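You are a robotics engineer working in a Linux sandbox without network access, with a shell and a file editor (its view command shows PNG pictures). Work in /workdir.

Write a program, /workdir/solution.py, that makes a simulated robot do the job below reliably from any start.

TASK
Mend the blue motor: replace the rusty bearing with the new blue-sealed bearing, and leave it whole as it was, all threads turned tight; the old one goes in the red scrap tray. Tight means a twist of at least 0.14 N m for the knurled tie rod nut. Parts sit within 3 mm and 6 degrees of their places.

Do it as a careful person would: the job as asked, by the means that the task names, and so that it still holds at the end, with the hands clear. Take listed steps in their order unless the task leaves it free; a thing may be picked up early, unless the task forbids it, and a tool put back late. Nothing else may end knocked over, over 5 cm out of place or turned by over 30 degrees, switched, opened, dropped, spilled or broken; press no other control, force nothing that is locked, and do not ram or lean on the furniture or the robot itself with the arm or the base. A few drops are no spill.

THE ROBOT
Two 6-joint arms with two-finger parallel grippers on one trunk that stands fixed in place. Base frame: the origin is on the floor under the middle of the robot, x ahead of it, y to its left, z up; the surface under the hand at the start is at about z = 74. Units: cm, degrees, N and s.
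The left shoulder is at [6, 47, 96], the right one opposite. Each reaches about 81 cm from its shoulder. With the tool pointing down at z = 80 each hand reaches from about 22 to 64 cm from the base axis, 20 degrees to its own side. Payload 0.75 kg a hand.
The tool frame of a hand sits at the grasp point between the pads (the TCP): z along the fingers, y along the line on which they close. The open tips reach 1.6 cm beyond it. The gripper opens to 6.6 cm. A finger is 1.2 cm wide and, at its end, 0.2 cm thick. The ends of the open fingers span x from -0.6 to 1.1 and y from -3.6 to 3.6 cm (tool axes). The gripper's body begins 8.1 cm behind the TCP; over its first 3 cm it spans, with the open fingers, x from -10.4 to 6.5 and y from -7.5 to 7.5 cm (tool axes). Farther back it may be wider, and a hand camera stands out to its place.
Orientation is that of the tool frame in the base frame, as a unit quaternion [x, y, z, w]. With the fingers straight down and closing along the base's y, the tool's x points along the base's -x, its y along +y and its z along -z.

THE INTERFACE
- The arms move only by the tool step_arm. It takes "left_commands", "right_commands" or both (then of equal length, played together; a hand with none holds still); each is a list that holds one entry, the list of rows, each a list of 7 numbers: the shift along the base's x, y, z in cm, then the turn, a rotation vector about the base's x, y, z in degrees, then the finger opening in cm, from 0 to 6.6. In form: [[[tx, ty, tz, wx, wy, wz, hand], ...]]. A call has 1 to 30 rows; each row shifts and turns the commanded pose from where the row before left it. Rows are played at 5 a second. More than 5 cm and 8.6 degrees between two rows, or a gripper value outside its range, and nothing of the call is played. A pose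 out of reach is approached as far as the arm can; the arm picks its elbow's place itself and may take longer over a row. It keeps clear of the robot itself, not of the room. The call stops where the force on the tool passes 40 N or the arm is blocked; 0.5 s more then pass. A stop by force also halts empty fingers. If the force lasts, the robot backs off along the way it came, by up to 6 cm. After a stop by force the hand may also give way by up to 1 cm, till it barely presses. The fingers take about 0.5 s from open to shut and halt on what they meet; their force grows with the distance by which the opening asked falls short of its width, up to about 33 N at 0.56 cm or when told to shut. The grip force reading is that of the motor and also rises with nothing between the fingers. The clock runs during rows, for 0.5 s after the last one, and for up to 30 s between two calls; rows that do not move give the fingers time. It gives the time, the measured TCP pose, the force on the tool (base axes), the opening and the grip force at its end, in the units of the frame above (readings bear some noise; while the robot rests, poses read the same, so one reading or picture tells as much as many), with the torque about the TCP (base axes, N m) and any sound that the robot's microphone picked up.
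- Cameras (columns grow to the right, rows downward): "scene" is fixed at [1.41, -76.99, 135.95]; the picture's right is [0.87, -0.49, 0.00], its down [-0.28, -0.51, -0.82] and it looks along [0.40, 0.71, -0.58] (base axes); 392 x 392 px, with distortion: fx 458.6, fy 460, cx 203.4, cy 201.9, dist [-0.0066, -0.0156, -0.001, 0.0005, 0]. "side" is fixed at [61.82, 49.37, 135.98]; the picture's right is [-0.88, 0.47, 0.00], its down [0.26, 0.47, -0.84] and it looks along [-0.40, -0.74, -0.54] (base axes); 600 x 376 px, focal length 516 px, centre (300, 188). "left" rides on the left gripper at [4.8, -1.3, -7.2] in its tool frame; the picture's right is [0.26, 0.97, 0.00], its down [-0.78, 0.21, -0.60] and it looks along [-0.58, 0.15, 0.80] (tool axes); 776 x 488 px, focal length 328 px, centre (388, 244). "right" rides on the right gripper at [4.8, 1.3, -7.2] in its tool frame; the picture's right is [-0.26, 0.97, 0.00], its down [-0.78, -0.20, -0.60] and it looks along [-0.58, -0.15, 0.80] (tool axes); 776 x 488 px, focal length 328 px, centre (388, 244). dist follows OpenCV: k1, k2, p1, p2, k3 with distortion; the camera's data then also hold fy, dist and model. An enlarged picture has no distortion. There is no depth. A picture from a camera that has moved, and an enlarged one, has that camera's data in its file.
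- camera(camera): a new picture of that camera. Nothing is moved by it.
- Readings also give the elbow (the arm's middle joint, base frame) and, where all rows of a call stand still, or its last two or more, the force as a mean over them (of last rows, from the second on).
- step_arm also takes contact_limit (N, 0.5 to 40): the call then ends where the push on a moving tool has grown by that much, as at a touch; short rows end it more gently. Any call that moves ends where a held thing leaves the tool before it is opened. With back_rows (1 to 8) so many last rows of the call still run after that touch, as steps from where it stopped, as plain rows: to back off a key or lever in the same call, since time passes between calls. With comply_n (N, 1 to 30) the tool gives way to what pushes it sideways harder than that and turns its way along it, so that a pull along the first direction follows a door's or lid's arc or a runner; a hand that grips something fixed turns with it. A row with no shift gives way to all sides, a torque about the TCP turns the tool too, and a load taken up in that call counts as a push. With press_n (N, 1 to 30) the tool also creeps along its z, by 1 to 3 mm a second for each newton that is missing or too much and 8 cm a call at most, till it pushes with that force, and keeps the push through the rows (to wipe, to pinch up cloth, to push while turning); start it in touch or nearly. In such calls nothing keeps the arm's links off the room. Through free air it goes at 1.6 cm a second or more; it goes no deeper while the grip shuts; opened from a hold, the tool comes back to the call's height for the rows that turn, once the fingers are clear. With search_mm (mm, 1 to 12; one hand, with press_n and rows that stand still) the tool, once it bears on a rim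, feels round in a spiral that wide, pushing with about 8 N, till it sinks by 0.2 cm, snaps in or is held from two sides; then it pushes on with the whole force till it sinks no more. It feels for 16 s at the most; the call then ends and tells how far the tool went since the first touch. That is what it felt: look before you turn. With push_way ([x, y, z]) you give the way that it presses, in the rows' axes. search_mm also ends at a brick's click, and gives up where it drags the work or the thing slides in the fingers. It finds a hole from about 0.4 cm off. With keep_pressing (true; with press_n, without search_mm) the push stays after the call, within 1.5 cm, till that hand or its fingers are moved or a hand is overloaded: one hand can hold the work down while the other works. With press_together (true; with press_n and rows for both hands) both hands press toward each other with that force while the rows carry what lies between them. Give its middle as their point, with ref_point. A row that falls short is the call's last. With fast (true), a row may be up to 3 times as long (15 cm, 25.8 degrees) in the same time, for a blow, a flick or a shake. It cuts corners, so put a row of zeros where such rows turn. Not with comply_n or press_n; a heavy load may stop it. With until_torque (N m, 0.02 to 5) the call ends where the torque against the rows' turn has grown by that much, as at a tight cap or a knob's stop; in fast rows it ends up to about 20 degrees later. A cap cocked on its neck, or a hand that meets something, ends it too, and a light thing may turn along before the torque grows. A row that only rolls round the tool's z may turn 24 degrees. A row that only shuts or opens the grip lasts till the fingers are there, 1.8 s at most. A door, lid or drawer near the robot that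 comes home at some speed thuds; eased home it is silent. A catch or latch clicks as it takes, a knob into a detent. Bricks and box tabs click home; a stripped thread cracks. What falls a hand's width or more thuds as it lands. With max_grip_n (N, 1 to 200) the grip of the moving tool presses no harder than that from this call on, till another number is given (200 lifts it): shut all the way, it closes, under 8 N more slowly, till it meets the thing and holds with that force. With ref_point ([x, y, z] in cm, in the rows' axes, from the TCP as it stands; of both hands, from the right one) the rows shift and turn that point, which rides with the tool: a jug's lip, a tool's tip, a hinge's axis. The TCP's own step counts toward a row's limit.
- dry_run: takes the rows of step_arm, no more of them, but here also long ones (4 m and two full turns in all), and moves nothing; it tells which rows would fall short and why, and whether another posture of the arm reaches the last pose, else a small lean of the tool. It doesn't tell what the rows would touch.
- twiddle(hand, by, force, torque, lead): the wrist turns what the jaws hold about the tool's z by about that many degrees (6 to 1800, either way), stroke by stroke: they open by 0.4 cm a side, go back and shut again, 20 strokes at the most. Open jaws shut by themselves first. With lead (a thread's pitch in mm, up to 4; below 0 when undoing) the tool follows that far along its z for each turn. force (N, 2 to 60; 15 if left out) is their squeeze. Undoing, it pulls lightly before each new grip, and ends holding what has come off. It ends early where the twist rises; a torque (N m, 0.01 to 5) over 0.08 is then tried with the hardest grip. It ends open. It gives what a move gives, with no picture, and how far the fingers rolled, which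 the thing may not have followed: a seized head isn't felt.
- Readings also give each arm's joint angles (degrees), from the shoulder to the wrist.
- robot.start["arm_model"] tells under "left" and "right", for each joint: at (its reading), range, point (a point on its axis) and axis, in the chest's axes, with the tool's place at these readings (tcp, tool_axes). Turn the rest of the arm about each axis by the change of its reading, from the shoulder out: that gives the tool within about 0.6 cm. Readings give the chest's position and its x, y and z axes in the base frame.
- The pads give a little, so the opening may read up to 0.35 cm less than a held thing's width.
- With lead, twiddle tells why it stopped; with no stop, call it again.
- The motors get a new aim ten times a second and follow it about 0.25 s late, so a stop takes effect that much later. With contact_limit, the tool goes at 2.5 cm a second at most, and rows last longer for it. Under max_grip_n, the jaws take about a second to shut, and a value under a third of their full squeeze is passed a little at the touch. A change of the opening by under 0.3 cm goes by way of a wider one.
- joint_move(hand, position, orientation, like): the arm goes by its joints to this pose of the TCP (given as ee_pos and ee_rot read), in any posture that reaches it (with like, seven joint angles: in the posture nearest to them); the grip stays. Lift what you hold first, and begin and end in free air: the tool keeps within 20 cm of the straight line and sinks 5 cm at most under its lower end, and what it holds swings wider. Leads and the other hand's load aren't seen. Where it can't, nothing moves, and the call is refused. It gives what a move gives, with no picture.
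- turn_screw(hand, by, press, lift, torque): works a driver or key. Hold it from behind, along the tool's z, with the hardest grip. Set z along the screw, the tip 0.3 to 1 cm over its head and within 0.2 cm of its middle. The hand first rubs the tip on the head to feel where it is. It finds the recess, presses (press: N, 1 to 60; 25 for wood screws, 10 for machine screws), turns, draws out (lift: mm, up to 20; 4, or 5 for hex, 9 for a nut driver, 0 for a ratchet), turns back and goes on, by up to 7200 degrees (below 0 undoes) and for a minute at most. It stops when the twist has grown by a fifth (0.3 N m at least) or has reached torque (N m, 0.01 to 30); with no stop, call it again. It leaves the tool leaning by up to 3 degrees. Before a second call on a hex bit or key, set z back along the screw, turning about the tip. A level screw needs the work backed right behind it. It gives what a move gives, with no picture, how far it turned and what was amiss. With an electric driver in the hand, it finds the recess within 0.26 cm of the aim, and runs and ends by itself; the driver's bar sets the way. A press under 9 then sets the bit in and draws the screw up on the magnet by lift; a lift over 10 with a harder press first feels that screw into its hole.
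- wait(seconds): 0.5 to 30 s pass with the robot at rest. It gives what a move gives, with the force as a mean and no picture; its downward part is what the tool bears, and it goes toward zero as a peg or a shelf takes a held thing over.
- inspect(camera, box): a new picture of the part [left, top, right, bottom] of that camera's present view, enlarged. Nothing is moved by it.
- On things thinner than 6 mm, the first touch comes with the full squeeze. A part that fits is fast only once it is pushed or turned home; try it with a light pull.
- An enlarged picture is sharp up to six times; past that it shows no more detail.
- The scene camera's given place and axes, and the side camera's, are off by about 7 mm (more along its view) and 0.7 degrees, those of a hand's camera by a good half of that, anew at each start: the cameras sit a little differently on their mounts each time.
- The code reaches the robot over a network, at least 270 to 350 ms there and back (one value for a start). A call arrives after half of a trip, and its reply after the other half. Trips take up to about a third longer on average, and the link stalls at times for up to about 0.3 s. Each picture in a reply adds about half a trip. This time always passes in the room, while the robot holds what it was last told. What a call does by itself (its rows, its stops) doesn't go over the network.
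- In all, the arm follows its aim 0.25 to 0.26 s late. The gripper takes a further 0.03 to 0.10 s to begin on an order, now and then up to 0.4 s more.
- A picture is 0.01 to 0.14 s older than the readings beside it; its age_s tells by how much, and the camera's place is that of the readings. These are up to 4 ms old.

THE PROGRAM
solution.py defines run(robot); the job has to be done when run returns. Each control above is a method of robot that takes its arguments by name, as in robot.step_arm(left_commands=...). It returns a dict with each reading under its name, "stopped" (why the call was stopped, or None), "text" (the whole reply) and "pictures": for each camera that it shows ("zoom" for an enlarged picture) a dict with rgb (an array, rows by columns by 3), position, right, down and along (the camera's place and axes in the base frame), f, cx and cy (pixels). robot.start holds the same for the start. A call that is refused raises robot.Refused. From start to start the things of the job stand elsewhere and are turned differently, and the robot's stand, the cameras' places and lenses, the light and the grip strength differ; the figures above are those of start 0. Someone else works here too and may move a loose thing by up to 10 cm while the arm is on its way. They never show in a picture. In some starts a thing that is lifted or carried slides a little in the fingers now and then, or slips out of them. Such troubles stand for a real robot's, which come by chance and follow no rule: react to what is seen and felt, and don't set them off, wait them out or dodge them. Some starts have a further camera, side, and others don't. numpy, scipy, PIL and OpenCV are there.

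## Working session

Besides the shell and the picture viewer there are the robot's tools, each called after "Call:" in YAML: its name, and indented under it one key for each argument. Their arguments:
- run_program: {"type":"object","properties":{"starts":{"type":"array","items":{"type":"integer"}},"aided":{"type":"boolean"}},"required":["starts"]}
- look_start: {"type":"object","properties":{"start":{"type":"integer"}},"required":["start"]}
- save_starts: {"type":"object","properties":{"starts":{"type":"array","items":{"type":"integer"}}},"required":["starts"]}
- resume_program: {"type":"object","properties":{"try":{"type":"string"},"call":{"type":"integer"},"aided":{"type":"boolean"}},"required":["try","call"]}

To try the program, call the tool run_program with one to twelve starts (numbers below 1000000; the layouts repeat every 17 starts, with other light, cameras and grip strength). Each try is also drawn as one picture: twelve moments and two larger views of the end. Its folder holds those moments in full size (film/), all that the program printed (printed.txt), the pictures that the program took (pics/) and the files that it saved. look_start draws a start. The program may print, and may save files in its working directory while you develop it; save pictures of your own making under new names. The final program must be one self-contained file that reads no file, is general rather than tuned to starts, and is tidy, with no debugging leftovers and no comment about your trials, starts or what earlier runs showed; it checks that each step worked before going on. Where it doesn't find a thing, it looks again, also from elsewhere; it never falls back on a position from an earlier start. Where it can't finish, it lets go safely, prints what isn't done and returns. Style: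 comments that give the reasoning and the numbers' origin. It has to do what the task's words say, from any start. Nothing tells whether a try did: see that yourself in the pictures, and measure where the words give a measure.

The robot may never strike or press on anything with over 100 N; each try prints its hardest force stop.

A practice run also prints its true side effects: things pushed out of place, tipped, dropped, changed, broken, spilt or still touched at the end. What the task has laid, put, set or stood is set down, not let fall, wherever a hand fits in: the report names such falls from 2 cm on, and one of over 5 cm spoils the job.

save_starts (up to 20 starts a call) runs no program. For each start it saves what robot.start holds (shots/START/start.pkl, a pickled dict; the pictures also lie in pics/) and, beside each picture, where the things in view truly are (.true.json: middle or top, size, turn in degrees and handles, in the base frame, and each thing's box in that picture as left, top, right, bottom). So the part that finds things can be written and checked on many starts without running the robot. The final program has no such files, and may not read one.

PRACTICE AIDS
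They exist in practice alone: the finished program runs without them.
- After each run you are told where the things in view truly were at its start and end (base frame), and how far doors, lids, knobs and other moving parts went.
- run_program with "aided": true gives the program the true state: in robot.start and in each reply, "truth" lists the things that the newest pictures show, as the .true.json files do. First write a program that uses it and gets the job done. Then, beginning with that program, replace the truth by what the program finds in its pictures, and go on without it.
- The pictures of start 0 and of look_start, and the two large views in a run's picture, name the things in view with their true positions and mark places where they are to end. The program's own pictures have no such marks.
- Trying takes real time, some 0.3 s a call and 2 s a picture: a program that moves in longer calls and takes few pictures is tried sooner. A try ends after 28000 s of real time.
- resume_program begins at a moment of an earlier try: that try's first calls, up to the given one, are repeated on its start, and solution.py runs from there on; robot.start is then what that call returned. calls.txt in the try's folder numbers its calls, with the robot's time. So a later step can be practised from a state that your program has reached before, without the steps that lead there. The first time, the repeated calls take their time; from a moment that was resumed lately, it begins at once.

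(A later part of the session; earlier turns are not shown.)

```bash
cd /workdir && cat src/h_job.py
```

```text
YAWS = np.arange(0.0, 360.0, 15.0)
LEANS = (0.0, 4.0, 8.0, 12.0, 16.0, 20.0, 25.0, 30.0, 36.0, 42.0, -8.0, -16.0)
MOST_LEAN_AT_MOTOR = 25.0
NUT_ROLL, STROKE, NUT_PITCH, NUT_REST = 90.0, 286.0, 0.08, 0.45
TIGHT = 0.14


def opening_for(shape):
    return shape.width + 1.2


def pecks(shape):
    """Small shifts and turns round a seat, the nearest first."""
    shifts = [np.zeros(3), *circle(shape.play, 0.0, 4), *circle(1.2 * shape.play, 0.0, 4) @ turn(UP * 45.0),
              *circle(2.2 * shape.play, 0.0, 7)]
    spins = [0.0, 0.0, 2.0, -2.0, 0.0] if shape is SHIELD else [0.0]
    return [(shift, spins[k % len(spins)]) for k, shift in enumerate(shifts)]


class Job:
    def __init__(self, robot):
        self.robot, self.bench = robot, Bench()
        self.hands = [Hand(robot, "left"), Hand(robot, "right")]
        self.tray, self.new = Part(TRAY), Part(NEW_BEARING)
        self.bench.parts += [self.tray, self.new]
        self.worker = None

    # ---- moving about

    def rest(self, hand):
        if hand.resting:
            return
        tool = hand.upright(hand.chain.shoulder * [0.0, 0.75, 0.0] + [28.0, 0.0, 104.0])
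        if self.bench.motor:
            self.travel(hand, tool)
        else:
            hand.jump(tool.place, tool.rot)
        hand.resting = True

    def travel(self, hand, tool, opening=None, within=None):
        """Up as far as need be, across, and down to a pose, with the other hand out of the way."""
        hanging, radius = 1.9, 5.0
        if hand.part:
            hull = hand.part.hull(pose=hand.tool @ hand.grasp.inverse())
            hanging, radius = max(hanging, hand.place[2] - hull[:, 2].min()), max(radius, hand.part.shape.radius + 1.0)
        height = self.bench.clear_height(hand.place, tool.place, hanging, radius, [hand.part])
        if hand.place[2] < height - 0.4:
            hand.go(hand.tool.shifted(UP * (height - hand.place[2])), pace=2.0)
        roll = hand.roll(tool) - hand.roll(hand.tool)
        if abs(roll) > 100.0:
            hand.grip(hand.opening, 0, roll, 15.0 if hand.part else 23.9)
        if tool.place[2] < height - 0.4:
            hand.go(tool.shifted(UP * (height - tool.place[2])), opening=opening)
        hand.go(tool, opening=opening, within=within)

    def other(self, hand):
        return self.hands[hand is self.hands[0]]

    def use(self, hand):
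        self.rest(self.other(hand))
        return hand

    def nearest_hand(self, place):
        return min(self.hands, key=lambda hand: hand.distance(place) - (hand is self.worker) * 2.0)

    # ---- planning

    def effort(self, hand, part, tool, on_motor, without=()):
        """What speaks against holding a part with the tool in this pose; infinite where it can't be done."""
        bench, shape = self.bench, part.shape
        top = bench.motor.place[2] + SHAFT_TOP + 2.0 + shape.tip + 1.6
        roll = hand.roll(tool)
        if on_motor and shape is NUT:
            return abs(roll - NUT_ROLL) / 30.0 + 10.0 * tool.rot[2, 2] + 10.0
        if max(hand.stretch(tool), hand.stretch(tool.shifted(UP * (top - tool.place[2])))) > EASY_REACH:
            return np.inf
        if abs(roll) > 140.0 or hand.distance(tool.place) < 20.0:
            return np.inf
        gap = bench.gap(hand.corners(tool, opening_for(shape)), bench.bodies([part, *without], not on_motor))
        return np.inf if gap < -0.5 else (roll / 90.0) ** 2 + 2.0 * max(0.0, 2.0 - gap) ** 2

    def plan(self, hand, part, goal=None, to_motor=False, pose=None):
        """The best grasp (effort, hand, grasp) that also lets the hand put the part at a goal."""
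        shape, best = part.shape, (np.inf, hand, None)
        for lean in LEANS:
            if abs(lean) / 5.0 > best[0]:
                continue
            if (part.on_motor or to_motor) and abs(lean) > (0.0 if shape is NUT else MOST_LEAN_AT_MOTOR):
                continue
            grasps = [shape.grasp(yaw, lean) for yaw in YAWS]
            efforts = abs(lean) / 5.0 + np.array([self.effort(hand, part, (pose or part.pose) @ grasp, part.on_motor)
                                                  for grasp in grasps])
            if goal and efforts.min() < best[0]:
                there = np.array([self.effort(hand, part, goal @ grasp, to_motor, [self.tray]) for grasp in grasps])
                efforts += np.min([np.roll(there, -int(spin / 15.0)) + extra
                                   for spin, extra in self.spins(shape, to_motor)], axis=0)
            if efforts.min() < best[0]:
                best = (efforts.min(), hand, grasps[np.argmin(efforts)])
        return best

    @staticmethod
    def spins(shape, on_motor):
        """The turns that a part may be put down with, each with what speaks against it."""
        if on_motor and shape.period:
            return [(spin, 6.0 * (spin != 0)) for spin in np.arange(0.0, 360.0, shape.period)]
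        return [(spin, 0.0) for spin in YAWS]

    def best_turn(self, hand, goal, on_motor, without=()):
        """The goal of the held part, turned as suits the hand best, and the effort of it."""
        return min(((self.effort(hand, hand.part, goal.spun(spin) @ hand.grasp, on_motor, without) + extra,
                     goal.spun(spin)) for spin, extra in self.spins(hand.part.shape, on_motor)), key=lambda pair: pair[0])

    def free_spot(self, hand, taker, goal=None, to_motor=False):
        """A bare place on the table for the held part, from which the taker can fetch it and put it at a goal."""
        bench, part = self.bench, hand.part
        room = max(part.shape.radius, 4.5) + 2.5
        other = self.other(hand)

        def drawback(place):
            crowding = sum(max(0.0, room + radius - norm((place - foot)[:2])) for foot, radius, _ in bench.bodies([part]))
            crowding += max(0.0, 18.0 - norm(place - bench.motor.place)) + max(0.0, 24.0 - place[0])
            far = sum(max(0.0, each.distance(place) - 52.0) for each in (hand, taker))
            near = max(0.0, 28.0 - hand.distance(place))
            in_the_way = max(0.0, 72.0 - other.distance(place)) * (taker is hand)
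            return norm(place - bench.motor.place) + 6.0 * crowding + 1.5 * (far + near) + in_the_way

        best = (np.inf, None)
        for place in sorted(grid(bench.motor.place, [32, 36, 0], 2.0), key=drawback)[:500]:
            if drawback(place) > best[0]:
                break
            if bench.bare(place, part.shape.radius + 1.5):
                effort, pose = self.best_turn(hand, Pose(place), False)
                if taker is not hand and effort + drawback(place) < best[0]:
                    effort += self.plan(taker, part, goal, to_motor, pose)[0]
                if effort + drawback(place) < best[0]:
                    best = (effort + drawback(place), pose)
        if not best[1]:
            raise Trouble(f"there is no room for the {part.shape.name}")
        return best[1]

    # ---- looking

    def fixed_views(self):
        return [View(self.robot.camera(camera=name)["pictures"][name])
                for name in ("scene", "side") if name in self.robot.start["pictures"]]

    def overviews(self, hand, place):
        """Pictures all round, from high over a place or as near it as the hand gets."""
        outward = (place - hand.chain.shoulder) * [1.0, 1.0, 0.0]
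        place = place * [1.0, 1.0, 0.0] - outward * max(0.0, 1.0 - 50.0 / norm(outward)) + UP * 103.0
        for roll in (0.0, 120.0, -120.0):
            self.travel(self.use(hand), hand.upright(place, roll), opening=6.6)
            yield hand.view()

    def examine(self, hand, part, reach, spin_doubt=180.0):
        """Measure a resting part within reach of where it is thought to be, and level the hand by it."""
        shape, view = part.shape, hand.view(part.hull(reach))
        if hand.part:
            view.cover(hand.part.hull(0.3, hand.tool @ hand.grasp.inverse()))
        shaft = [(0.6, 0.0, self.bench.motor.place[2] + SHAFT_TOP - part.pose.place[2])]
        solids = shaft if part.on_motor and shape in (SHIELD, OLD_BEARING, NEW_BEARING) else []
        found = spot([view], shape, grid(part.pose.place, [reach, reach, 0.0], scan_step(shape)))
        levels = 0.0 if solids and shape.radius < 2.0 else shape.levels
        doubt = np.hypot(hand.slant(hand.place)[1], 1.0) if levels else 0.5
        pose = max((fit_shape(view, shape, Pose(place, part.pose.rot), doubt, spin_doubt, solids)
                    for place in (part.pose.place, found.place)), key=lambda pose: pose.quality)
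        if pose.quality < SEEN or pose.tilt() > 2.0 * doubt + 1.5:
            return False
        part.pose = hand.level(pose, levels)
        return True

    def sighting(self, part, views):
        """Where a part that lies on the table shows in these pictures."""
        shape = part.shape
        places = grid(self.bench.motor.place, [32.0, 42.0, 0.0], scan_step(shape))
        places = places[places[:, 0] > PLATFORM_EDGE]
        for place in part.not_at:
            places = places[np.linalg.norm((places - place)[:, :2], axis=1) > shape.radius / 2 + 1.0]
        pose = spot([self.bench.mask(view, [part]) for view in views], shape, places)
        return pose if pose.quality > 0.5 else None

    def search(self, part):
        """Look for a part round where it was last, then from other places."""
        motor = self.bench.motor.place
        places = [part.pose.place] if part.pose else []
        if part.on_motor:
            for roll in (0.0, 90.0, -90.0):
                hand = self.use(part.hand or self.worker)
                self.travel(hand, hand.upright(part.pose.place + UP * 9.0, roll), 6.6)
                if self.examine(hand, part, 2.5):
                    return
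        part.pose, part.on_motor = None, False
        for place in places + [motor + shift for shift in ((0, 16, 0), (0, -16, 0), (14, 0, 0), (-12, 0, 0))]:
            for view in self.overviews(self.nearest_hand(place), place):
                part.pose = self.sighting(part, [view])
                if part.pose:
                    return
        raise Trouble(f"the {part.shape.name} is nowhere to be seen")

    def survey(self):
        """Find the motor, the leaflet, the tray and the new bearing. Gives the cowl."""
        bench = self.bench
        for hand in self.hands:
            self.rest(hand)
            if hand.camera.quality < 0.8:
                picture = self.robot.camera(camera=hand.side)["pictures"][hand.side]
                hand.camera = max(hand.camera, find_camera(picture, hand.stated_camera, hand.width),
                                  key=lambda pose: pose.quality)
        fixed = self.fixed_views()
        views = fixed + [View(picture) for picture in self.robot.start["pictures"].values()]
        bench.motor = spot(views, MOTOR, grid(np.array([42.0, 0.0, TABLE]), [22.0, 40.0, 0.0], 1.0))
        hand = self.worker = min(self.hands, key=lambda hand: hand.distance(bench.motor.place + [0.0, 4.0, 0.0]))
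        cowl = self.add(COWL, bench.motor.shifted(UP * 9.6))
        for shift in (np.zeros(3), *circle(7.0, 0.0, 4)):
            cowl.pose = bench.motor.shifted(shift + UP * 9.6)
            self.travel(hand, cowl.pose @ self.plan(hand, cowl)[2] @ Pose([2.0, 0.0, -10.0]))
            if self.examine(hand, cowl, 9.0):
                break
        else:
            raise Trouble("the motor is nowhere to be seen")
        bench.motor = Pose(cowl.pose.place - UP * 9.6)
        bench.views = fixed + list(self.overviews(hand, bench.motor.place))
        other = self.other(hand)
        bench.views.append(next(self.overviews(other, bench.motor.place)))
        self.examine(other, copy(cowl), 4.0)
        leaflet = spot(bench.views, LEAFLET, grid(bench.motor.place + [26.0, 0.0, 0.0], [18.0, 45.0, 0.0], 1.2))
        bench.leaflet = leaflet if leaflet.quality > 0.5 else None
        for part in (self.tray, self.new):
            part.pose = self.sighting(part, bench.views)
            if not part.pose:
                self.search(part)
        return cowl

    def add(self, shape, pose):
        part = Part(shape, pose, on_motor=True)
        self.bench.parts.append(part)
        return part

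    # ---- taking and putting

    def approach(self, hand, part, grasp):
        """Bring the open fingers round a part. False if it isn't where it was thought to be."""
        shape, planned = part.shape, part.pose
        opening, hover = opening_for(shape), shape.height - shape.tip + 0.9
        self.travel(self.use(hand), planned @ grasp @ Pose([0.0, 0.0, -5.0 - shape.radius / 2]), opening)
        if not self.examine(hand, part, 1.5 if part.on_motor else 4.0):
            part.not_at.append(planned.place)
            self.search(part)
            return False
        if norm(part.pose.place - planned.place) > 2.5 or abs(heading(planned.rot.T @ part.pose.rot[:, 0])) > 25.0:
            return False
        hand.go((part.pose @ grasp).shifted(UP * hover), within=0.2)
        seen = part.pose
        if not self.examine(hand, part, 0.8, 8.0) or norm(part.pose.place - seen.place) > 0.6:
            return False
        if part.on_motor and not part.seat:
            part.seat = part.pose
        part.not_at = []
        hand.go(part.pose @ grasp, within=0.15, pace=1.0)
        return True

    def close(self, hand, part, grasp):
        hand.grip(0.0, 4)
        if not hand.holds(part.shape):
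            raise Trouble(f"the fingers shut to {hand.width:.1f} cm, not on the {part.shape.name}")
        hand.part, hand.grasp = part, grasp

    def fetch(self, part, hands, goal=None, to_motor=False):
        """Take hold of a part with one of these hands so that it can put it at a goal, if need be by way of the table."""
        for _ in range(10):
            if not part.pose:
                self.search(part)
            takers = [part.hand] if part.on_motor and part.hand else self.hands
            plans = [self.plan(hand, part, goal, to_motor) for hand in takers if hand in hands]
            effort, hand, grasp = min(plans + [(np.inf, None, None)], key=lambda plan: plan[0])
            direct = effort < np.inf
            if not direct:
                effort, hand, grasp = min((self.plan(hand, part) for hand in takers), key=lambda plan: plan[0])
            if effort == np.inf:
                raise Trouble(f"no hand gets at the {part.shape.name}")
            if not self.approach(hand, part, grasp):
                continue
            if part.on_motor and part.shape is NUT:
                self.unscrew(hand, part)
            else:
                self.close(hand, part, grasp)
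            self.lift(hand)
            if direct:
                return hand
            taker = min(hands, key=lambda hand: hand.distance(goal.place))
            self.set_down(hand, self.free_spot(hand, taker, goal, to_motor))
        raise Trouble(f"the {part.shape.name} could not be taken")

    def lift(self, hand):
        part = hand.part
        rise = part.shape.entry + 0.8 if part.on_motor else 1.5
        hand.go((part.pose @ hand.grasp).shifted(UP * rise), pace=0.7)
        if not hand.holds(part.shape) or hand.place[2] < (part.pose @ hand.grasp).place[2] + rise - 0.6:
            raise Trouble(f"the {part.shape.name} didn't come along")
        part.on_motor = False

    def sink(self, hand, tool, lowest, step):
        """Lower the tool in steps toward a height over this pose till something holds it up. Gives its height."""
        height = hand.place[2] - tool.place[2]
        for aim in np.linspace(height, lowest, max(1, int(np.ceil((height - lowest) / step))) + 1)[1:]:
            hand.go(tool.shifted(UP * aim), pace=0.5)
            height = hand.place[2] - tool.place[2]
            if height > aim + 0.25 and hand.force[2] > 4.5 or height > aim + 0.7:
                break
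        return height

    def release(self, hand, part, pose):
        hand.grip(opening_for(part.shape))
        part.pose, hand.part = pose, None
        hand.go(hand.tool.shifted(UP * (part.shape.height - part.shape.tip + 1.2)), pace=1.2)

    def set_down(self, hand, goal):
        tool = goal @ hand.grasp
        self.travel(hand, tool.shifted(UP * 1.3), within=0.3)
        self.release(hand, hand.part, goal.shifted(UP * self.sink(hand, tool, -1.3, 0.35)))

    def measure_hold(self, hand):
        """See how the part sits in the fingers; it may have slid down or swung about the pads."""
        part, held = hand.part, hand.grasp.inverse()
        view = hand.view(part.hull(0.6, hand.tool @ held))
        best = Pose(held.place, quality=0.0)
        for swing in (0.0, 5.0, -5.0, 11.0, -11.0, 18.0, -18.0, 27.0, -27.0):
            for slide in (0.0, 0.4, 0.8):
                pivot = Pose([part.shape.bite, 0.0, 1.1])
                guess = hand.tool @ pivot @ Pose([0.0, 0.0, slide], turn([0.0, swing, 0.0])) @ pivot.inverse() @ held
                best = max(best, fit_shape(view, part.shape, guess, 3.0, 10.0), key=lambda pose: pose.quality)
                if best.quality > 0.62:
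                    break
            if best.quality > 0.62:
                break
        if best.quality < SEEN:
            raise Trouble(f"the {part.shape.name} isn't seen in the fingers")
        hand.grasp = best.inverse() @ hand.tool
        return best

    def park(self, part):
        """Take a part off the motor and set it on the table."""
        if part.on_motor:
            hand = self.fetch(part, [part.hand])
            self.set_down(hand, self.free_spot(hand, hand))

    def scrap(self, part):
        """Set a part down in the middle of the tray."""
        tray = self.tray
        hand = self.fetch(part, self.hands, tray.pose.shifted(UP * 0.4))
        for _ in range(4):
            goal = self.best_turn(hand, tray.pose.shifted(UP * 0.4), False, [tray])[1]
            self.travel(hand, goal @ hand.grasp @ Pose([-2.0, 0.0, -12.0]))
            planned = tray.pose.place
            seen = spot([hand.view()], TRAY, grid(planned, [14.0, 14.0, 0.0], 0.4))
            if seen.quality > 0.35:
                tray.pose = seen
            if seen.quality > 0.5 and norm(seen.place - planned) < 3.0:
                break
        else:
            raise Trouble("the scrap tray isn't where it was")
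        self.set_down(hand, self.best_turn(hand, tray.pose.shifted(UP * 0.4), False, [tray])[1])

    def insert(self, hand):
        """Lower the held part onto its seat, feeling round for the way in where it stands on something."""
        part, shape = hand.part, hand.part.shape
        goal = self.best_turn(hand, part.seat, True)[1]
        rest = NUT_REST if shape is NUT else 0.0
        self.travel(hand, (goal @ hand.grasp).shifted(UP * (shape.entry + 1.0)))
        if not part.hand:
            stator = Part(STATOR, goal.shifted(-0.4 * UP))
            if not self.examine(hand, stator, 1.5):
                raise Trouble("the open motor isn't seen")
            goal = part.seat = stator.pose.shifted(0.4 * UP)
        for shift, spin in pecks(shape):
            self.measure_hold(hand)
            tool = goal.shifted(shift).spun(spin) @ hand.grasp
            hand.go(tool.shifted(UP * min(hand.place[2] - tool.place[2], shape.entry + 1.0)), within=0.4 * shape.play)
            clicks = hand.clicks
            height = self.sink(hand, tool, rest - 0.3, 0.3 if shape is NUT else 0.45)
            for push in (8.0, 16.0, 24.0):
                if shape.clicks and height < 1.0 and hand.clicks == clicks:
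                    hand.go(tool.shifted(-0.1 * UP), push=-push * UP, rest=2)
            pose = self.measure_hold(hand)
            if pose.place[2] - goal.place[2] < rest + 0.3 and pose.tilt() < 5.0:
                return pose
            hand.go(hand.tool.shifted(UP * 1.2), pace=0.6)
        raise Trouble(f"the {shape.name} doesn't go on")

    def fit(self, part):
        hand = self.fetch(part, [part.hand] if part.hand else self.hands, part.seat, True)
        pose = self.insert(hand)
        part.on_motor = True
        if part.shape is NUT:
            self.screw_on(hand, part)
            pose = part.seat
        self.release(hand, part, pose)
        if not self.examine(hand, part, 0.8, 8.0):
            raise Trouble(f"the {part.shape.name} isn't seen on the motor")
        miss = part.seat.inverse() @ part.pose
        if norm(miss.place[:2]) > 0.6 or abs(miss.place[2]) > 0.25:
            raise Trouble(f"the {part.shape.name} is {norm(miss.place):.2f} cm off its seat")

    # ---- nuts

    def regrip(self, hand, nut, roll):
        """Open, roll to where the next stroke begins and centre the fingers on the nut."""
        hand.part = None
        hand.grip(opening_for(NUT) - 0.1, 2, roll - hand.roll(hand.tool))
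        nut.pose = nut.seat.shifted(UP * np.clip(NUT_PITCH * nut.undone / 360.0, 0.0, NUT_REST))
        hand.go(Pose(nut.pose.place) @ NUT.grasp(hand.azimuth(nut.pose.place) + roll, 0.0), within=0.15)

    def stroke(self, hand, nut, angle, **options):
        self.regrip(hand, nut, -angle / 2)
        hand.grip(0.0, 4, angle, **options)
        if not hand.holds(NUT):
            raise Trouble("the fingers lost the nut")
        nut.undone += angle

    def unscrew(self, hand, nut):
        """Stroke after stroke, till a light pull lifts the nut."""
        for _ in range(14):
            self.stroke(hand, nut, STROKE)
            if nut.undone > 4.9 * 360.0:
                before = hand.tool
                hand.go(before.shifted(UP * 0.7), pace=0.35, rest=2)
                if hand.place[2] > before.place[2] + 0.4 and hand.force[2] > -10.0 and hand.holds(NUT):
                    hand.part, hand.grasp = nut, nut.pose.inverse() @ before
                    return
        raise Trouble("the nut doesn't come off")

    def twist(self, hand):
        """Turn the nut on by a few degrees with the hardest grip. Gives the twist that it bears."""
        hand.grip(0.0, 3, -6.0, 1.0)
        twists = [hand.torque[2]]
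        for _ in range(3):
            hand.play([(*hand.aim, 0.0)])
            twists.append(hand.torque[2])
        return float(np.mean(twists))

    def screw_on(self, hand, nut):
        nut.undone = 6.0 * 360.0
        for count in range(14):
            self.stroke(hand, nut, -STROKE, push=-6.0 * UP * (count < 2), squeeze=12.0)
            if count >= 5 and self.twist(hand) > TIGHT + 0.03:
                nut.undone = 0.0
                return
        raise Trouble("the nut turns on and on")

    # ---- the job

    def let_go(self, hand, part):
        """After a mishap: set down what the hand still holds, or open it, and get clear."""
        if hand.part and hand.holds(part.shape):
            part.on_motor = False
            self.set_down(hand, self.free_spot(hand, hand))
            return
        if hand.part and not part.on_motor:
            part.pose = Pose([*hand.place[:2], self.bench.motor.place[2]])
        hand.part = None
        hand.grip(opening_for(part.shape))
        hand.go(hand.tool.shifted(UP * 4.0), pace=1.0)

    def persist(self, step, part):
        """Do a step, and begin it anew where something goes wrong."""
        busy = False
        for _ in range(3):
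            try:
                for hand in self.hands:
                    if busy and not hand.resting:
                        self.let_go(hand, part)
                return step(part)
            except Trouble as trouble:
                print(f"{part.shape.name}: {trouble}")
                busy = True
        raise Trouble(f"giving up at the {part.shape.name}")

    def work(self):
        bench = self.bench
        cowl = self.survey()
        cowl.hand = self.worker
        self.persist(self.park, cowl)
        bench.motor = Pose(cowl.seat.place - UP * 9.6)
        fan = self.add(FAN, bench.motor.shifted(UP * 12.9))
        fan.hand = self.worker
        self.persist(self.park, fan)
        shield = self.add(SHIELD, bench.motor.shifted(UP * 10.0))
        nuts = []
        self.look_at_shield(self.worker, shield)
        for x in (-4.5, 4.5):
            nuts.append(self.add(NUT, shield.pose @ Pose([x, 0.0, 0.6])))
        nuts.sort(key=lambda nut: self.worker.distance(nut.pose.place))
        for nut in nuts:
            nut.hand = self.nearest_hand(nut.pose.place)
            if nut.hand is not self.worker:
                self.look_at_shield(nut.hand, shield)
            self.persist(self.park, nut)
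        shield.hand = self.worker
        self.persist(self.park, shield)
        old = self.add(OLD_BEARING, shield.seat.shifted(UP * 0.4))
        self.persist(self.scrap, old)
        self.new.seat = shield.seat.shifted(UP * 0.4)
        for part in (self.new, shield, *reversed(nuts), fan, cowl):
            self.persist(self.fit, part)
        for hand in self.hands:
            self.rest(hand)

    def look_at_shield(self, hand, shield):
        for _ in range(3):
            self.travel(self.use(hand), shield.pose @ self.plan(hand, shield)[2] @ Pose([0.0, 0.0, -8.0]), 6.6)
            if self.examine(hand, shield, 2.5):
                return
        raise Trouble("the end shield isn't seen")


def run(robot):
    Job(robot).work()
```

```bash
cd /workdir && cat dev/hook.py dev/build.py dev/brief.py dev/s.sh dev/rec.py dev/q1.py dev/q2.py; ls runs | tail -15
```

```text
# dev only: logs what the program does beside the truth
import pickle,traceback,builtins,time,functools
np.set_printoptions(suppress=True,precision=2,linewidth=220)
def _log(*a):
    with open('log.txt','a') as f: builtins.print(*a,file=f)
class _Spy:
    def __init__(s,r): s._r=r;s.start=r.start;s.Refused=r.Refused;s.n=0;s.truth=r.start.get('truth');s.clock=0;s.pics=[];s.calls=[];s.fits=[]
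    def __getattr__(s,name):
        f=getattr(s._r,name)
        def g(**k):
            r=f(**k);s.n+=1;s.truth=r.get('truth');s.clock=r.get('clock',s.clock)
            if name in('camera','inspect'):
                for c,p in r['pictures'].items():
                    q=dict(p);q['rgb']=cv2.imencode('.jpg',np.asarray(p['rgb'])[...,::-1],[cv2.IMWRITE_JPEG_QUALITY,97,cv2.IMWRITE_JPEG_SAMPLING_FACTOR,cv2.IMWRITE_JPEG_SAMPLING_FACTOR_444])[1];s.pics.append(dict(n=s.n,cam=k.get('camera'),pic=q,truth=s.truth))
                line=f"{s.n} {name} {k} pic{len(s.pics)-1}"
            else:
                side=k.get('hand') or ('left' if 'left_commands' in k else 'right')
                rows=k.get(side+'_commands',[[]])[0];d=np.sum(rows,0)[:6].round(2).tolist() if rows else ''
                o={a:b for a,b in k.items() if 'commands' not in a and a not in('hand','position','orientation','like') and b!=200}
                ex=[l for l in r['text'].split('\n') if l and not l.startswith(('left','right','chest','clock','stopped','stops so','truth'))]
                line=f"{s.n} {side[0]} t{r.get('clock')} n{len(rows)} {d} {round(rows[-1][6],2) if rows else name} {o or ''} -> {r.get(side+'_ee_pos')} F{r.get(side+'_mean force',r.get(side+'_force'))} Tz{r.get(side+'_ft_torque',[0,0,0])[2]} w{r.get(side+'_gripper_width')} g{r.get(side+'_gripper_force')} {r.get('stopped') or ''} {ex or ''} {_tr(s,_cur[0]) if _cur[0] else ''}"
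                s.calls.append(dict(n=s.n,name=name,k=k,r={a:b for a,b in r.items() if a not in('pictures','text')}))
                if r.get('stopped') or ex: _log('      !',s.n,(r.get('stopped') or '')[:110],ex)
            _log('        ',line) if 0 else open('spy.txt','a').write(line+'\n')
            return r
        return g
def print(*a):_log('>>>',*a,_tr(_S[0],_cur[0]) if _cur[0] else '');builtins.print(*a)
_NAMES={'cowl':'cowl','fan':'cream fan','nut':'nut','end shield':'shield','rusty bearing':'rusty','new bearing':'sealed','scrap tray':'scrap tray','open motor':'blue motor'}
_cur=[None];_S=[None];_depth=[0]
def _truth(s,part):
    T=[t for t in (s.truth or []) if _NAMES[part.shape.name] in t['name'] and 'centre' in t]
    if not T:return None
    ref=part.pose.place if part.pose else np.zeros(3)
    for h in _S[1].hands if len(_S)>1 else []:
        if h.part is part: ref=h.place
    return min(T,key=lambda t:norm(np.array(t['centre'])-ref))
def _tr(s,part):
    t=_truth(s,part)
    return f"T{t['centre']} y{t['yaw']} t{t['tilt']}" if t else 'T-'
def _fmt(x):
    if isinstance(x,Pose):return f"{x.place} y{heading(x.rot[:,0]):.1f} t{x.tilt():.1f} q{x.quality:.2f}"
    if isinstance(x,Part):return x.shape.name
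    if isinstance(x,Hand):return x.side
    if isinstance(x,(list,tuple)):return '['+','.join(map(_fmt,x))+']'
    if isinstance(x,float):return '%.2f'%x
    if isinstance(x,View):return 'view'
    return str(x)
def _wrap(name,before):
    if not hasattr(Job,name):return
    f=getattr(Job,name)
    def g(self,*a,**k):
        s=_S[0];part=next((x for x in a if isinstance(x,Part)),None) or next((x.part for x in a if isinstance(x,Hand)),None)
        hand=next((x for x in a if isinstance(x,Hand)),None)
        if part:_cur[0]=part
        ind='  '*_depth[0]
        if before:_log(f"{ind}[{s.n} t{s.clock:.0f}] {name} {_fmt(a)}")
        _depth[0]+=1;g0=hand.grasp if hand else None
        try:r=f(self,*a,**k)
        finally:_depth[0]-=1
        ex=''
        if name=='examine':ex=f"{_fmt(part.pose) if r else ''} slant{turn_vector(hand.slant(hand.place)[0])[:2]} {_tr(s,part)} pic{len(s.pics)-1} fits{[round(float(x['pose'].quality),2) for x in s.fits if x['pic']==len(s.pics)-1]}"
        if name=='measure_hold' and hand.grasp:d=hand.grasp.inverse();ex=f"inhand{d.place} turn{turn_vector(d.rot@g0.rot)} {_tr(s,part)} pic{len(s.pics)-1}"
        if name=='twist':ex=f"g{s.calls[-1]['r'][hand.side+'_gripper_force']} {_tr(s,_cur[0])}"
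        if name in('sink','release'):ex=f"F{hand.force.round(0)} {_tr(s,part)}"
        if name=='survey':ex=f"leaflet {_fmt(self.bench.leaflet)} tray {_fmt(self.tray.pose)} {_tr(s,self.tray)} new {_fmt(self.new.pose)} cams {[(h.camera.place-h.stated_camera.place,round(h.camera.quality,2)) for h in self.hands]}"
        if name=='approach' and r:ex=f"roll {hand.roll(hand.tool):.0f} lean {180-hand.tool.tilt():.1f} stretch {hand.stretch(hand.tool):.1f} miss {hand.place-(part.pose@a[2]).place}"
        if not before or ex:_log(f"{ind}[{s.n} t{s.clock:.0f}] {name} {_fmt(part) if part else ''} -> {_fmt(r)} {ex}")
        return r
    setattr(Job,name,g)
for _n in('park','fit','scrap','search','unscrew','screw_on','insert','set_down','survey','tighten','let_go','upend'):_wrap(_n,True)
for _n in('examine','measure_hold','sink','release','sighting','approach','twist'):_wrap(_n,False)
_fit0=fit_shape
def fit_shape(view,shape,guess,*a,**k):
    p=_fit0(view,shape,guess,*a,**k);s=_S[0];J=_S[1] if len(_S)>1 else None
    cam=s.pics[-1]['cam'];h=[h for h in J.hands if h.side==cam]
    if h:s.fits.append(dict(pic=len(s.pics)-1,shape=shape.name,guess=guess,pose=p,args=a,camera=Pose(view.place,view.axes.T),tool=h[0].tool,slant=h[0].slant(h[0].place)[0],width=h[0].width,held=h[0].part is not None))
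    return p
_init0=Job.__init__
def _init(self,*a):_S.append(self);_init0(self,*a)
Job.__init__=_init
_run0=run
def run(robot):
    s=_S[0]=_Spy(robot);t=time.process_time()
    try:_run0(s)
    except BaseException:_log(traceback.format_exc());builtins.print('CRASH',traceback.format_exc()[-300:])
    finally:
        _log('END t',s.clock,'calls',s.n,'pics',len(s.pics),'cpu %.0f'%(time.process_time()-t))
        P=lambda p:(p.place,p.rot,p.quality)
        pickle.dump(dict(pics=s.pics,calls=s.calls,fits=[{k:P(v) if isinstance(v,Pose) else v for k,v in f.items()} for f in s.fits]),open('spy.pkl','wb'))
import glob,sys,ast
code='\n\n'.join(open(f).read().rstrip('\n')+'\n' for f in sorted(glob.glob('/workdir/src/[a-z]_*.py')))
if 'clean' not in sys.argv: code+="\n\nexec(compile(open('/workdir/dev/hook.py').read(),'hook','exec'))\n"
ast.parse(code);open('/workdir/solution.py','w').write(code);print(len(code.split('\n')),'lines')
import sys,glob,re
run=int(sys.argv[1])
for d in sorted(glob.glob(f'/workdir/runs/{run:03d}_start*'),key=lambda d:int(d.split('start')[1])):
    try:L=open(d+'/log.txt').read().split('\n')
    except: print(d,'no log');continue
    print('==',d.split('/')[-1],[l for l in L if l.startswith('END')])
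    last=''
    for l in L:
        if re.match(r'\[\d+ t\d+\] (park|fit|scrap)',l):last=l
        if l.startswith('>>>') or ' ~ ' in l or 'Trouble:' in l or 'Error' in l or 'Refused' in l or(' ! ' in l and 'pop' not in l and 'click' not in l and 'torque' not in l):print('  ',last[:28].ljust(28),l.strip()[:170])
#!/bin/bash
# s.sh run start from to
sed -n "$3,$4p" /workdir/runs/$(printf %03d $1)_start$2/spy.txt | sed 's/; the commanded pose is now the measured one//; s/stopped in //; s/{.until_torque.: /{ut/' | sed -E 's/, /,/g; s/ +/ /g' | cut -c1-${5:-200}
from lib import *
def load(run,start):
    return pickle.load(open(f'/workdir/runs/{run:03d}_start{start}/spy.pkl','rb'))
def image(D,i): return cv2.imdecode(D['pics'][i]['pic']['rgb'],1)
def fits(D,i=None,shape=None): return [f for f in D['fits'] if (i is None or f['pic']==i) and (shape is None or f['shape']==shape)]
def viewof(D,f):
    p=dict(D['pics'][f['pic']]['pic']);p['rgb']=image(D,f['pic'])[...,::-1]
    v=View(p,Pose(*f['camera']))
    for s in(-1,1):v.cover(Pose(*f['tool']).at(finger_corners(f['width'],s)))
    return v
SH={s.name:s for s in (COWL,FAN,NUT,SHIELD,OLD_BEARING,NEW_BEARING)}
def show(run,start,ids,out='/workdir/pics/o.png',cols=2,scale=1.0,g=.75):
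    D=load(run,start)
    mont([(255*(image(D,i)/255)**g).astype(np.uint8) for i in ids],out,cols,scale,ids)
if __name__=='__main__':
    ids=[int(x) for x in sys.argv[3:]]
    show(int(sys.argv[1]),sys.argv[2],ids,cols=2 if len(ids)<=6 else 3,scale=1.0 if len(ids)<=4 else .75 if len(ids)<=6 else .6)
from rec import *
import glob,collections,sys
NM={'cowl':'cowl','fan':'cream fan','nut':'nut','end shield':'shield','rusty bearing':'rusty','new bearing':'sealed','open motor':'shield'}
H=collections.defaultdict(list)
for d in sorted(glob.glob(f'/workdir/runs/{sys.argv[1]}_start*')):
  D=pickle.load(open(d+'/spy.pkl','rb'))
  for i in sorted({f['pic'] for f in D['fits']}):
    F=[f for f in D['fits'] if f['pic']==i];f=max(F,key=lambda f:f['pose'][2])
    if f['shape']=='open motor':H[f['shape']].append((f['pose'][2],d[-7:],i));continue
    T=[t for t in D['pics'][i]['truth'] if NM[f['shape']] in t['name'] and 'centre' in t]
    P=Pose(*f['pose']);c=P.at([0,0,SH[f['shape']].height/2])
    t=min(T,key=lambda t:norm(c-t['centre'])) if T else None
    ok=t is not None and norm(c-t['centre'])<1.6 and t['tilt']<15
    H[f['shape']+(' held' if f['held'] else ' motor' if c[2]>82 else ' table')+('' if ok else ' FALSE')].append((P.quality,d[-7:],i))
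for k,v in sorted(H.items()):
    q=np.array([x[0] for x in v]);v=sorted(v,reverse='FALSE' in k)
    print(k.ljust(28),len(v),np.percentile(q,[0,10,50,100]).round(2),[(x[1],x[2]) for x in v[:3]])
from rec import *
import sys
for a in sys.argv[1:]:
    run,st,i=map(int,a.split(':'));D=load(run,st)
    for f in fits(D,i):
        g,p=Pose(*f['guess']),Pose(*f['pose']);print(a,f['shape'],'guess',g.place.round(2),'fit',p.place.round(2),'t%.1f q%.2f'%(p.tilt(),p.quality),f['args'][:2],'cam',f['camera'][0].round(0))
021_start6
021_start7
021_start9
022_start0
022_start10
022_start12
022_start13
022_start15
022_start2
022_start3
022_start4
022_start5
022_start6
022_start7
022_start9
```

View /workdir/start0/pics/000_scene.png

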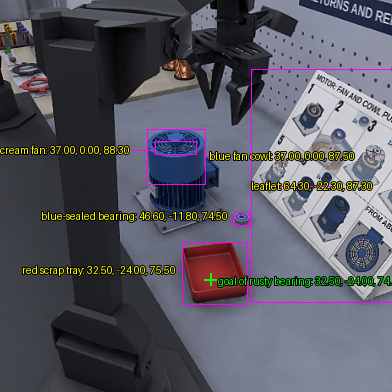

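View /workdir/start0/pics/000_side.png

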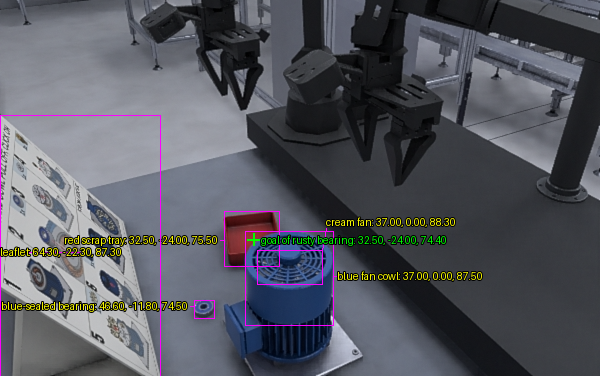

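```bash
cd /workdir && python3 dev/brief.py 22 | cut -c1-190 | head -90
```

```text
== 022_start0 ['END t 708.2 calls 320 pics 44 cpu 31']
   [260 t590] fit [nut]         ! 270 stopped in row 7 (right hand): the held thing left the tool; the commanded pose is now the measured one []
   [260 t590] fit [nut]         >>> nut: the right arm was stopped: stopped in row 7 (right hand): the held thing left the tool; the commanded pose is now the measured one T[45.1, -22.1, 75.
   [273 t619] fit [nut]         >>> nut: the fingers lost the nut T[37.0, -4.4, 85.7] y138.0 t179
   [308 t684] fit [nut]         >>> nut: the fingers lost the nut T[37.0, -4.5, 85.7] y52.0 t179
   [308 t684] fit [nut]         <run_path>.Trouble: giving up at the nut
== 022_start2 ['END t 276.3 calls 118 pics 18 cpu 19']
   [102 t247] park [nut]        >>> nut: the left arm stays 1.2 cm off its aim T[37.0, 10.5, 85.6] y-90.0 t0
   [109 t262] park [nut]        >>> nut: the left arm stays 1.4 cm off its aim T[37.0, 10.5, 85.6] y-90.0 t0
   [114 t270] park [nut]        >>> nut: the left arm stays 1.1 cm off its aim T[37.0, 10.5, 85.6] y-90.0 t0
   [114 t270] park [nut]        <run_path>.Trouble: giving up at the nut
== 022_start3 ['END t 1141.4 calls 416 pics 80 cpu 49']
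   [201 t483] scrap [rusty bear >>> rusty bearing: the rusty bearing could not be taken T[42.0, 0.0, 84.9] y-89.0 t0
   [274 t705] scrap [rusty bear >>> rusty bearing: the rusty bearing could not be taken T[42.0, 0.0, 84.9] y-89.0 t0
   [346 t925] scrap [rusty bear >>> rusty bearing: the rusty bearing could not be taken T[42.0, 0.0, 84.9] y-89.0 t0
   [346 t925] scrap [rusty bear <run_path>.Trouble: giving up at the rusty bearing
== 022_start4 ['END t 1027.7 calls 443 pics 43 cpu 33']
   [277 t620] fit [nut]         >>> nut: the fingers lost the nut T[47.0, 5.5, 85.6] y-79.0 t0
   [338 t769] fit [nut]         >>> nut: the fingers lost the nut T[47.0, 5.5, 85.6] y30.0 t0
   [338 t769] fit [nut]         ! 443 stopped in row 2 (left hand): the force on the tool passed its limit at 40 N (the readings are from after the  []
   [338 t769] fit [nut]         >>> nut: the left arm was stopped: stopped in row 2 (left hand): the force on the tool passed its limit at 40 N (the readings are from after the stop); the co
   [338 t769] fit [nut]         <run_path>.Trouble: giving up at the nut
== 022_start5 ['END t 1122.0 calls 411 pics 79 cpu 51']
   [166 t413] scrap [rusty bear >>> rusty bearing: the rusty bearing could not be taken T[37.0, 10.0, 84.9] y-90.0 t0
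   [249 t652] scrap [rusty bear >>> rusty bearing: the rusty bearing could not be taken T[37.0, 10.0, 84.9] y-90.0 t0
   [331 t889] scrap [rusty bear >>> rusty bearing: the rusty bearing could not be taken T[37.0, 10.0, 84.9] y-90.0 t0
   [331 t889] scrap [rusty bear <run_path>.Trouble: giving up at the rusty bearing
== 022_start6 ['END t 1435.1 calls 649 pics 109 cpu 52']
   [281 t633] fit [nut]         >>> nut: the nut is nowhere to be seen T[27.9, 22.0, 75.0] y172.0 t0
   [333 t734] fit [nut]         >>> nut: the fingers lost the nut T[42.0, 5.5, 85.6] y178.0 t0
   [509 t1164] fit [nut]        >>> nut: the nut is nowhere to be seen T[26.0, 29.9, 75.0] y-136.0 t0
   [571 t1284] fit [nut]        >>> nut: the nut is nowhere to be seen T[26.0, 29.9, 75.0] y-136.0 t0
   [611 t1362] fit [nut]        >>> nut: the nut is nowhere to be seen T[26.0, 29.9, 75.0] y-136.0 t0
   [611 t1362] fit [nut]        <run_path>.Trouble: giving up at the nut
== 022_start7 ['END t 1242.9 calls 539 pics 49 cpu 34']
   [280 t612] fit [nut]         >>> nut: the fingers lost the nut T[37.0, 5.5, 85.6] y-97.0 t0
   [348 t772] fit [nut]         ! 444 stopped in row 12 (left hand): the force on the tool passed its limit at 57 N (the readings are from after the []
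   [348 t772] fit [nut]         >>> nut: the left arm was stopped: stopped in row 12 (left hand): the force on the tool passed its limit at 57 N (the readings are from after the stop); the c
   [447 t1011] fit [nut]        ! 539 stopped in row 14 (left hand): the held thing left the tool; the commanded pose is now the measured one []
   [447 t1011] fit [nut]        >>> nut: the left arm was stopped: stopped in row 14 (left hand): the held thing left the tool; the commanded pose is now the measured one T[37.0, 5.5, 85.6] 
   [447 t1011] fit [nut]        <run_path>.Trouble: giving up at the nut
== 022_start9 ['END t 1243.1 calls 531 pics 47 cpu 36']
   [281 t621] fit [nut]         >>> nut: the fingers lost the nut T[47.0, 5.5, 85.6] y-60.0 t0
   [342 t768] fit [nut]         >>> nut: the fingers lost the nut T[47.0, 5.5, 85.6] y-41.0 t0
   [443 t1015] fit [nut]        >>> nut: the fingers lost the nut T[47.0, 5.5, 85.6] y16.0 t0
   [443 t1015] fit [nut]        <run_path>.Trouble: giving up at the nut
== 022_start10 ['END t 1242.0 calls 535 pics 45 cpu 33']
   [103 t246] park [nut]        ! 152 stopped in row 12 (left hand): the force on the tool passed its limit at 40 N (the readings are from after the []
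   [103 t246] park [nut]        >>> nut: the left arm was stopped: stopped in row 12 (left hand): the force on the tool passed its limit at 40 N (the readings are from after the stop); the c
   [187 t464] park [end shield] >>> end shield: the end shield didn't come along T[41.9, 5.2, 90.3] y-89.0 t0
   [304 t676] fit [nut]         ! 378 stopped in row 6 (left hand): the held thing left the tool; the commanded pose is now the measured one []
   [304 t676] fit [nut]         >>> nut: the left arm was stopped: stopped in row 6 (left hand): the held thing left the tool; the commanded pose is now the measured one T[42.0, 0.5, 85.6] y
   [381 t854] fit [nut]         >>> nut: the fingers lost the nut T[42.0, 0.5, 85.6] y-117.0 t0
   [485 t1109] fit [nut]        ! 535 stopped in row 17 (left hand): the held thing left the tool; the commanded pose is now the measured one []
   [485 t1109] fit [nut]        >>> nut: the left arm was stopped: stopped in row 17 (left hand): the held thing left the tool; the commanded pose is now the measured one T[42.0, 0.5, 86.1] 
   [485 t1109] fit [nut]        <run_path>.Trouble: giving up at the nut
== 022_start12 ['END t 1294.6 calls 562 pics 45 cpu 33']
   [272 t596] fit [nut]         >>> nut: the left arm stays 2.4 cm off its aim T[42.0, 0.5, 85.6] y-144.0 t0
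   [351 t779] fit [nut]         >>> nut: the fingers lost the nut T[42.0, 0.5, 85.6] y-67.0 t0
   [462 t1045] fit [nut]        >>> nut: the fingers lost the nut T[42.0, 0.5, 85.6] y-99.0 t0
   [462 t1045] fit [nut]        <run_path>.Trouble: giving up at the nut
== 022_start13 ['END t 2028.2 calls 839 pics 67 cpu 44']
   [305 t673] fit [nut]         >>> nut: the fingers lost the nut T[42.0, 10.5, 85.6] y-40.0 t0
   [376 t840] fit [nut]         >>> nut: the fingers lost the nut T[42.0, 10.5, 85.6] y-14.0 t0
   [589 t1385] fit [nut]        >>> nut: the fingers lost the nut T[42.0, 19.5, 85.6] y-43.0 t0
   [651 t1538] fit [nut]        >>> nut: the fingers lost the nut T[42.0, 19.5, 85.6] y-9.0 t0
   [745 t1786] fit [nut]        ! 839 stopped in row 12 (left hand): the force on the tool passed its limit at 58 N (the readings are from after the []
   [745 t1786] fit [nut]        >>> nut: the left arm was stopped: stopped in row 12 (left hand): the force on the tool passed its limit at 58 N (the readings are from after the stop); the c
   [745 t1786] fit [nut]        <run_path>.Trouble: giving up at the nut
== 022_start15 ['END t 1032.9 calls 444 pics 44 cpu 32']
   [268 t601] fit [nut]         >>> nut: the fingers lost the nut T[37.0, 0.5, 85.6] y-115.0 t0
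   [268 t601] fit [nut]         ! 347 stopped in row 1 (left hand): the held thing left the tool; the commanded pose is now the measured one []
   [268 t601] fit [nut]         >>> nut: the left arm was stopped: stopped in row 1 (left hand): the held thing left the tool; the commanded pose is now the measured one T[37.0, 0.5, 85.6] y
   [350 t792] fit [nut]         ! 444 stopped in row 11 (left hand): the force on the tool passed its limit at 40 N (the readings are from after the []
   [350 t792] fit [nut]         >>> nut: the left arm was stopped: stopped in row 11 (left hand): the force on the tool passed its limit at 40 N (the readings are from after the stop); the c
   [350 t792] fit [nut]         <run_path>.Trouble: giving up at the nut
```

```bash
cd /workdir && cut -c1-200 runs/022_start2/log.txt | head -130
```

```text
[0 t0] survey []
  [6 t10] examine cowl -> True [37.08 15.03 83.47] y-0.5 t0.0 q0.97 slant[-1.86  1.91] T[37.0, 15.0, 87.5] y-90.0 t0 pic2 fits[0.97, 0.97]
  [19 t32] examine cowl -> True [38.42 14.23 83.67] y-5.1 t0.0 q0.92 slant[0.87 0.73] T[37.0, 15.0, 87.5] y-90.0 t0 pic7 fits[0.21, 0.92]
  [19 t32] sighting scrap tray -> [ 34.08 -16.17  73.87] y120.0 t0.0 q1.67 
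  [19 t32] sighting new bearing -> [38.25  0.1  73.87] y0.0 t0.0 q0.93 
[19 t32] survey  -> cowl leaflet [70.28 -8.97 73.87] y0.0 t0.0 q2.15 tray [ 34.08 -16.17  73.87] y120.0 t0.0 q1.67 T[33.8, -16.3, 75.5] y-65.0 t0 new [38.25  0.1  73.87] y0.0 t0.0 q0.93 cams [(array([
[19 t32] park [cowl]
    [22 t52] examine cowl -> True [37.12 14.96 83.5 ] y-0.6 t0.0 q0.94 slant[-1.86  1.84] T[37.0, 15.0, 87.5] y-90.0 t0 pic8 fits[0.94, 0.94]
    [24 t55] examine cowl -> True [37.13 15.01 83.49] y-1.0 t0.0 q0.88 slant[-1.69  1.93] T[37.0, 15.0, 87.5] y-90.0 t0 pic9 fits[0.88, 0.87]
  [25 t58] approach cowl -> True roll -0 lean 0.2 stretch 47.6 miss [-0.08  0.01  0.01]
      ! 27  ['heard: pop']
  [27 t64] set_down [left,[53.08 25.03 73.87] y15.0 t0.0 q1.00]
    [33 t76] sink cowl -> 0.07 F[ 1. -1.  8.] T[53.2, 24.9, 77.9] y-74.0 t0
    [35 t80] release cowl -> None F[ 1. -1. -5.] T[53.2, 24.9, 77.9] y-74.0 t0
[35 t80] park [fan]
    [38 t86] examine fan -> True [37.15 14.98 86.79] y-0.8 t0.0 q0.89 slant[-1.8   1.83] T[37.0, 15.0, 88.3] y-90.0 t0 pic10 fits[0.89, 0.89]
    [40 t89] examine fan -> True [37.14 15.01 86.77] y-1.2 t0.0 q0.88 slant[-1.71  1.81] T[37.0, 15.0, 88.3] y-90.0 t0 pic11 fits[0.88, 0.86]
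  [41 t91] approach fan -> True roll -0 lean 0.2 stretch 47.1 miss [ 0.06 -0.04  0.09]
      ! 43  ['heard: pop']
  [43 t96] set_down [left,[37.13 33.01 73.89] y30.0 t0.0 q1.00]
    [51 t112] sink fan -> 0.14 F[-6.  3. 21.] T[37.2, 33.0, 75.3] y-58.0 t0
    [53 t115] release fan -> None F[-1. -1. -5.] T[37.2, 33.0, 75.3] y-58.0 t0
[56 t121] examine end shield -> True [37.17 14.96 83.71] y89.1 t0.0 q0.67 slant[-1.64  2.01] T[37.0, 15.0, 85.0] y-90.0 t0 pic12 fits[0.67, 0.66]
[56 t121] park [nut]
    [58 t127] examine nut -> True [37.12 19.54 84.55] y89.1 t0.0 q0.93 slant[-1.81  1.83] T[37.0, 19.5, 85.6] y-90.0 t0 pic13 fits[0.93, 0.93]
    [60 t129] examine nut -> True [37.11 19.49 84.56] y89.1 t0.0 q0.95 slant[-1.8  1.8] T[37.0, 19.5, 85.6] y-90.0 t0 pic14 fits[0.94, 0.95]
  [63 t135] approach nut -> True roll 85 lean 0.3 stretch 42.9 miss [-0.03 -0.09  0.16]
  [63 t135] unscrew [left,nut]
  [90 t222] set_down [left,[25.13 29.01 73.89] y-120.0 t0.0 q1.00]
    [100 t243] sink nut -> 0.15 F[-1.  1.  3.] T[25.4, 28.7, 75.1] y-180.0 t2
    [102 t247] release nut -> None F[ 0.  0. -6.] T[25.4, 28.7, 75.0] y-180.0 t0
[102 t247] park [nut]
    [106 t255] examine nut -> True [37.14 10.54 84.45] y89.1 t0.0 q0.87 slant[-1.52  2.07] T[37.0, 10.5, 85.6] y-90.0 t0 pic15 fits[0.85, 0.87]
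>>> nut: the left arm stays 1.2 cm off its aim T[37.0, 10.5, 85.6] y-90.0 t0
[107 t258] let_go [left,nut]
[109 t262] park [nut]
    [111 t264] examine nut -> True [37.12 10.51 84.44] y89.1 t0.0 q0.83 slant[-1.53  2.07] T[37.0, 10.5, 85.6] y-90.0 t0 pic16 fits[0.83, 0.83]
>>> nut: the left arm stays 1.4 cm off its aim T[37.0, 10.5, 85.6] y-90.0 t0
[112 t266] let_go [left,nut]
[114 t270] park [nut]
    [116 t272] examine nut -> True [37.15 10.51 84.43] y89.1 t0.0 q0.86 slant[-1.52  2.07] T[37.0, 10.5, 85.6] y-90.0 t0 pic17 fits[0.86, 0.86]
>>> nut: the left arm stays 1.1 cm off its aim T[37.0, 10.5, 85.6] y-90.0 t0
Traceback (most recent call last):
  File "hook", line 84, in run
  File "solution.py", line 1264, in run
    Job(robot).work()
    ~~~~~~~~~~~~~~~^^
  File "solution.py", line 1244, in work
    self.persist(self.park, nut)
    ~~~~~~~~~~~~^^^^^^^^^^^^^^^^
  File "solution.py", line 1223, in persist
    raise Trouble(f"giving up at the {part.shape.name}")
<run_path>.Trouble: giving up at the nut

END t 276.3 calls 118 pics 18 cpu 19
```

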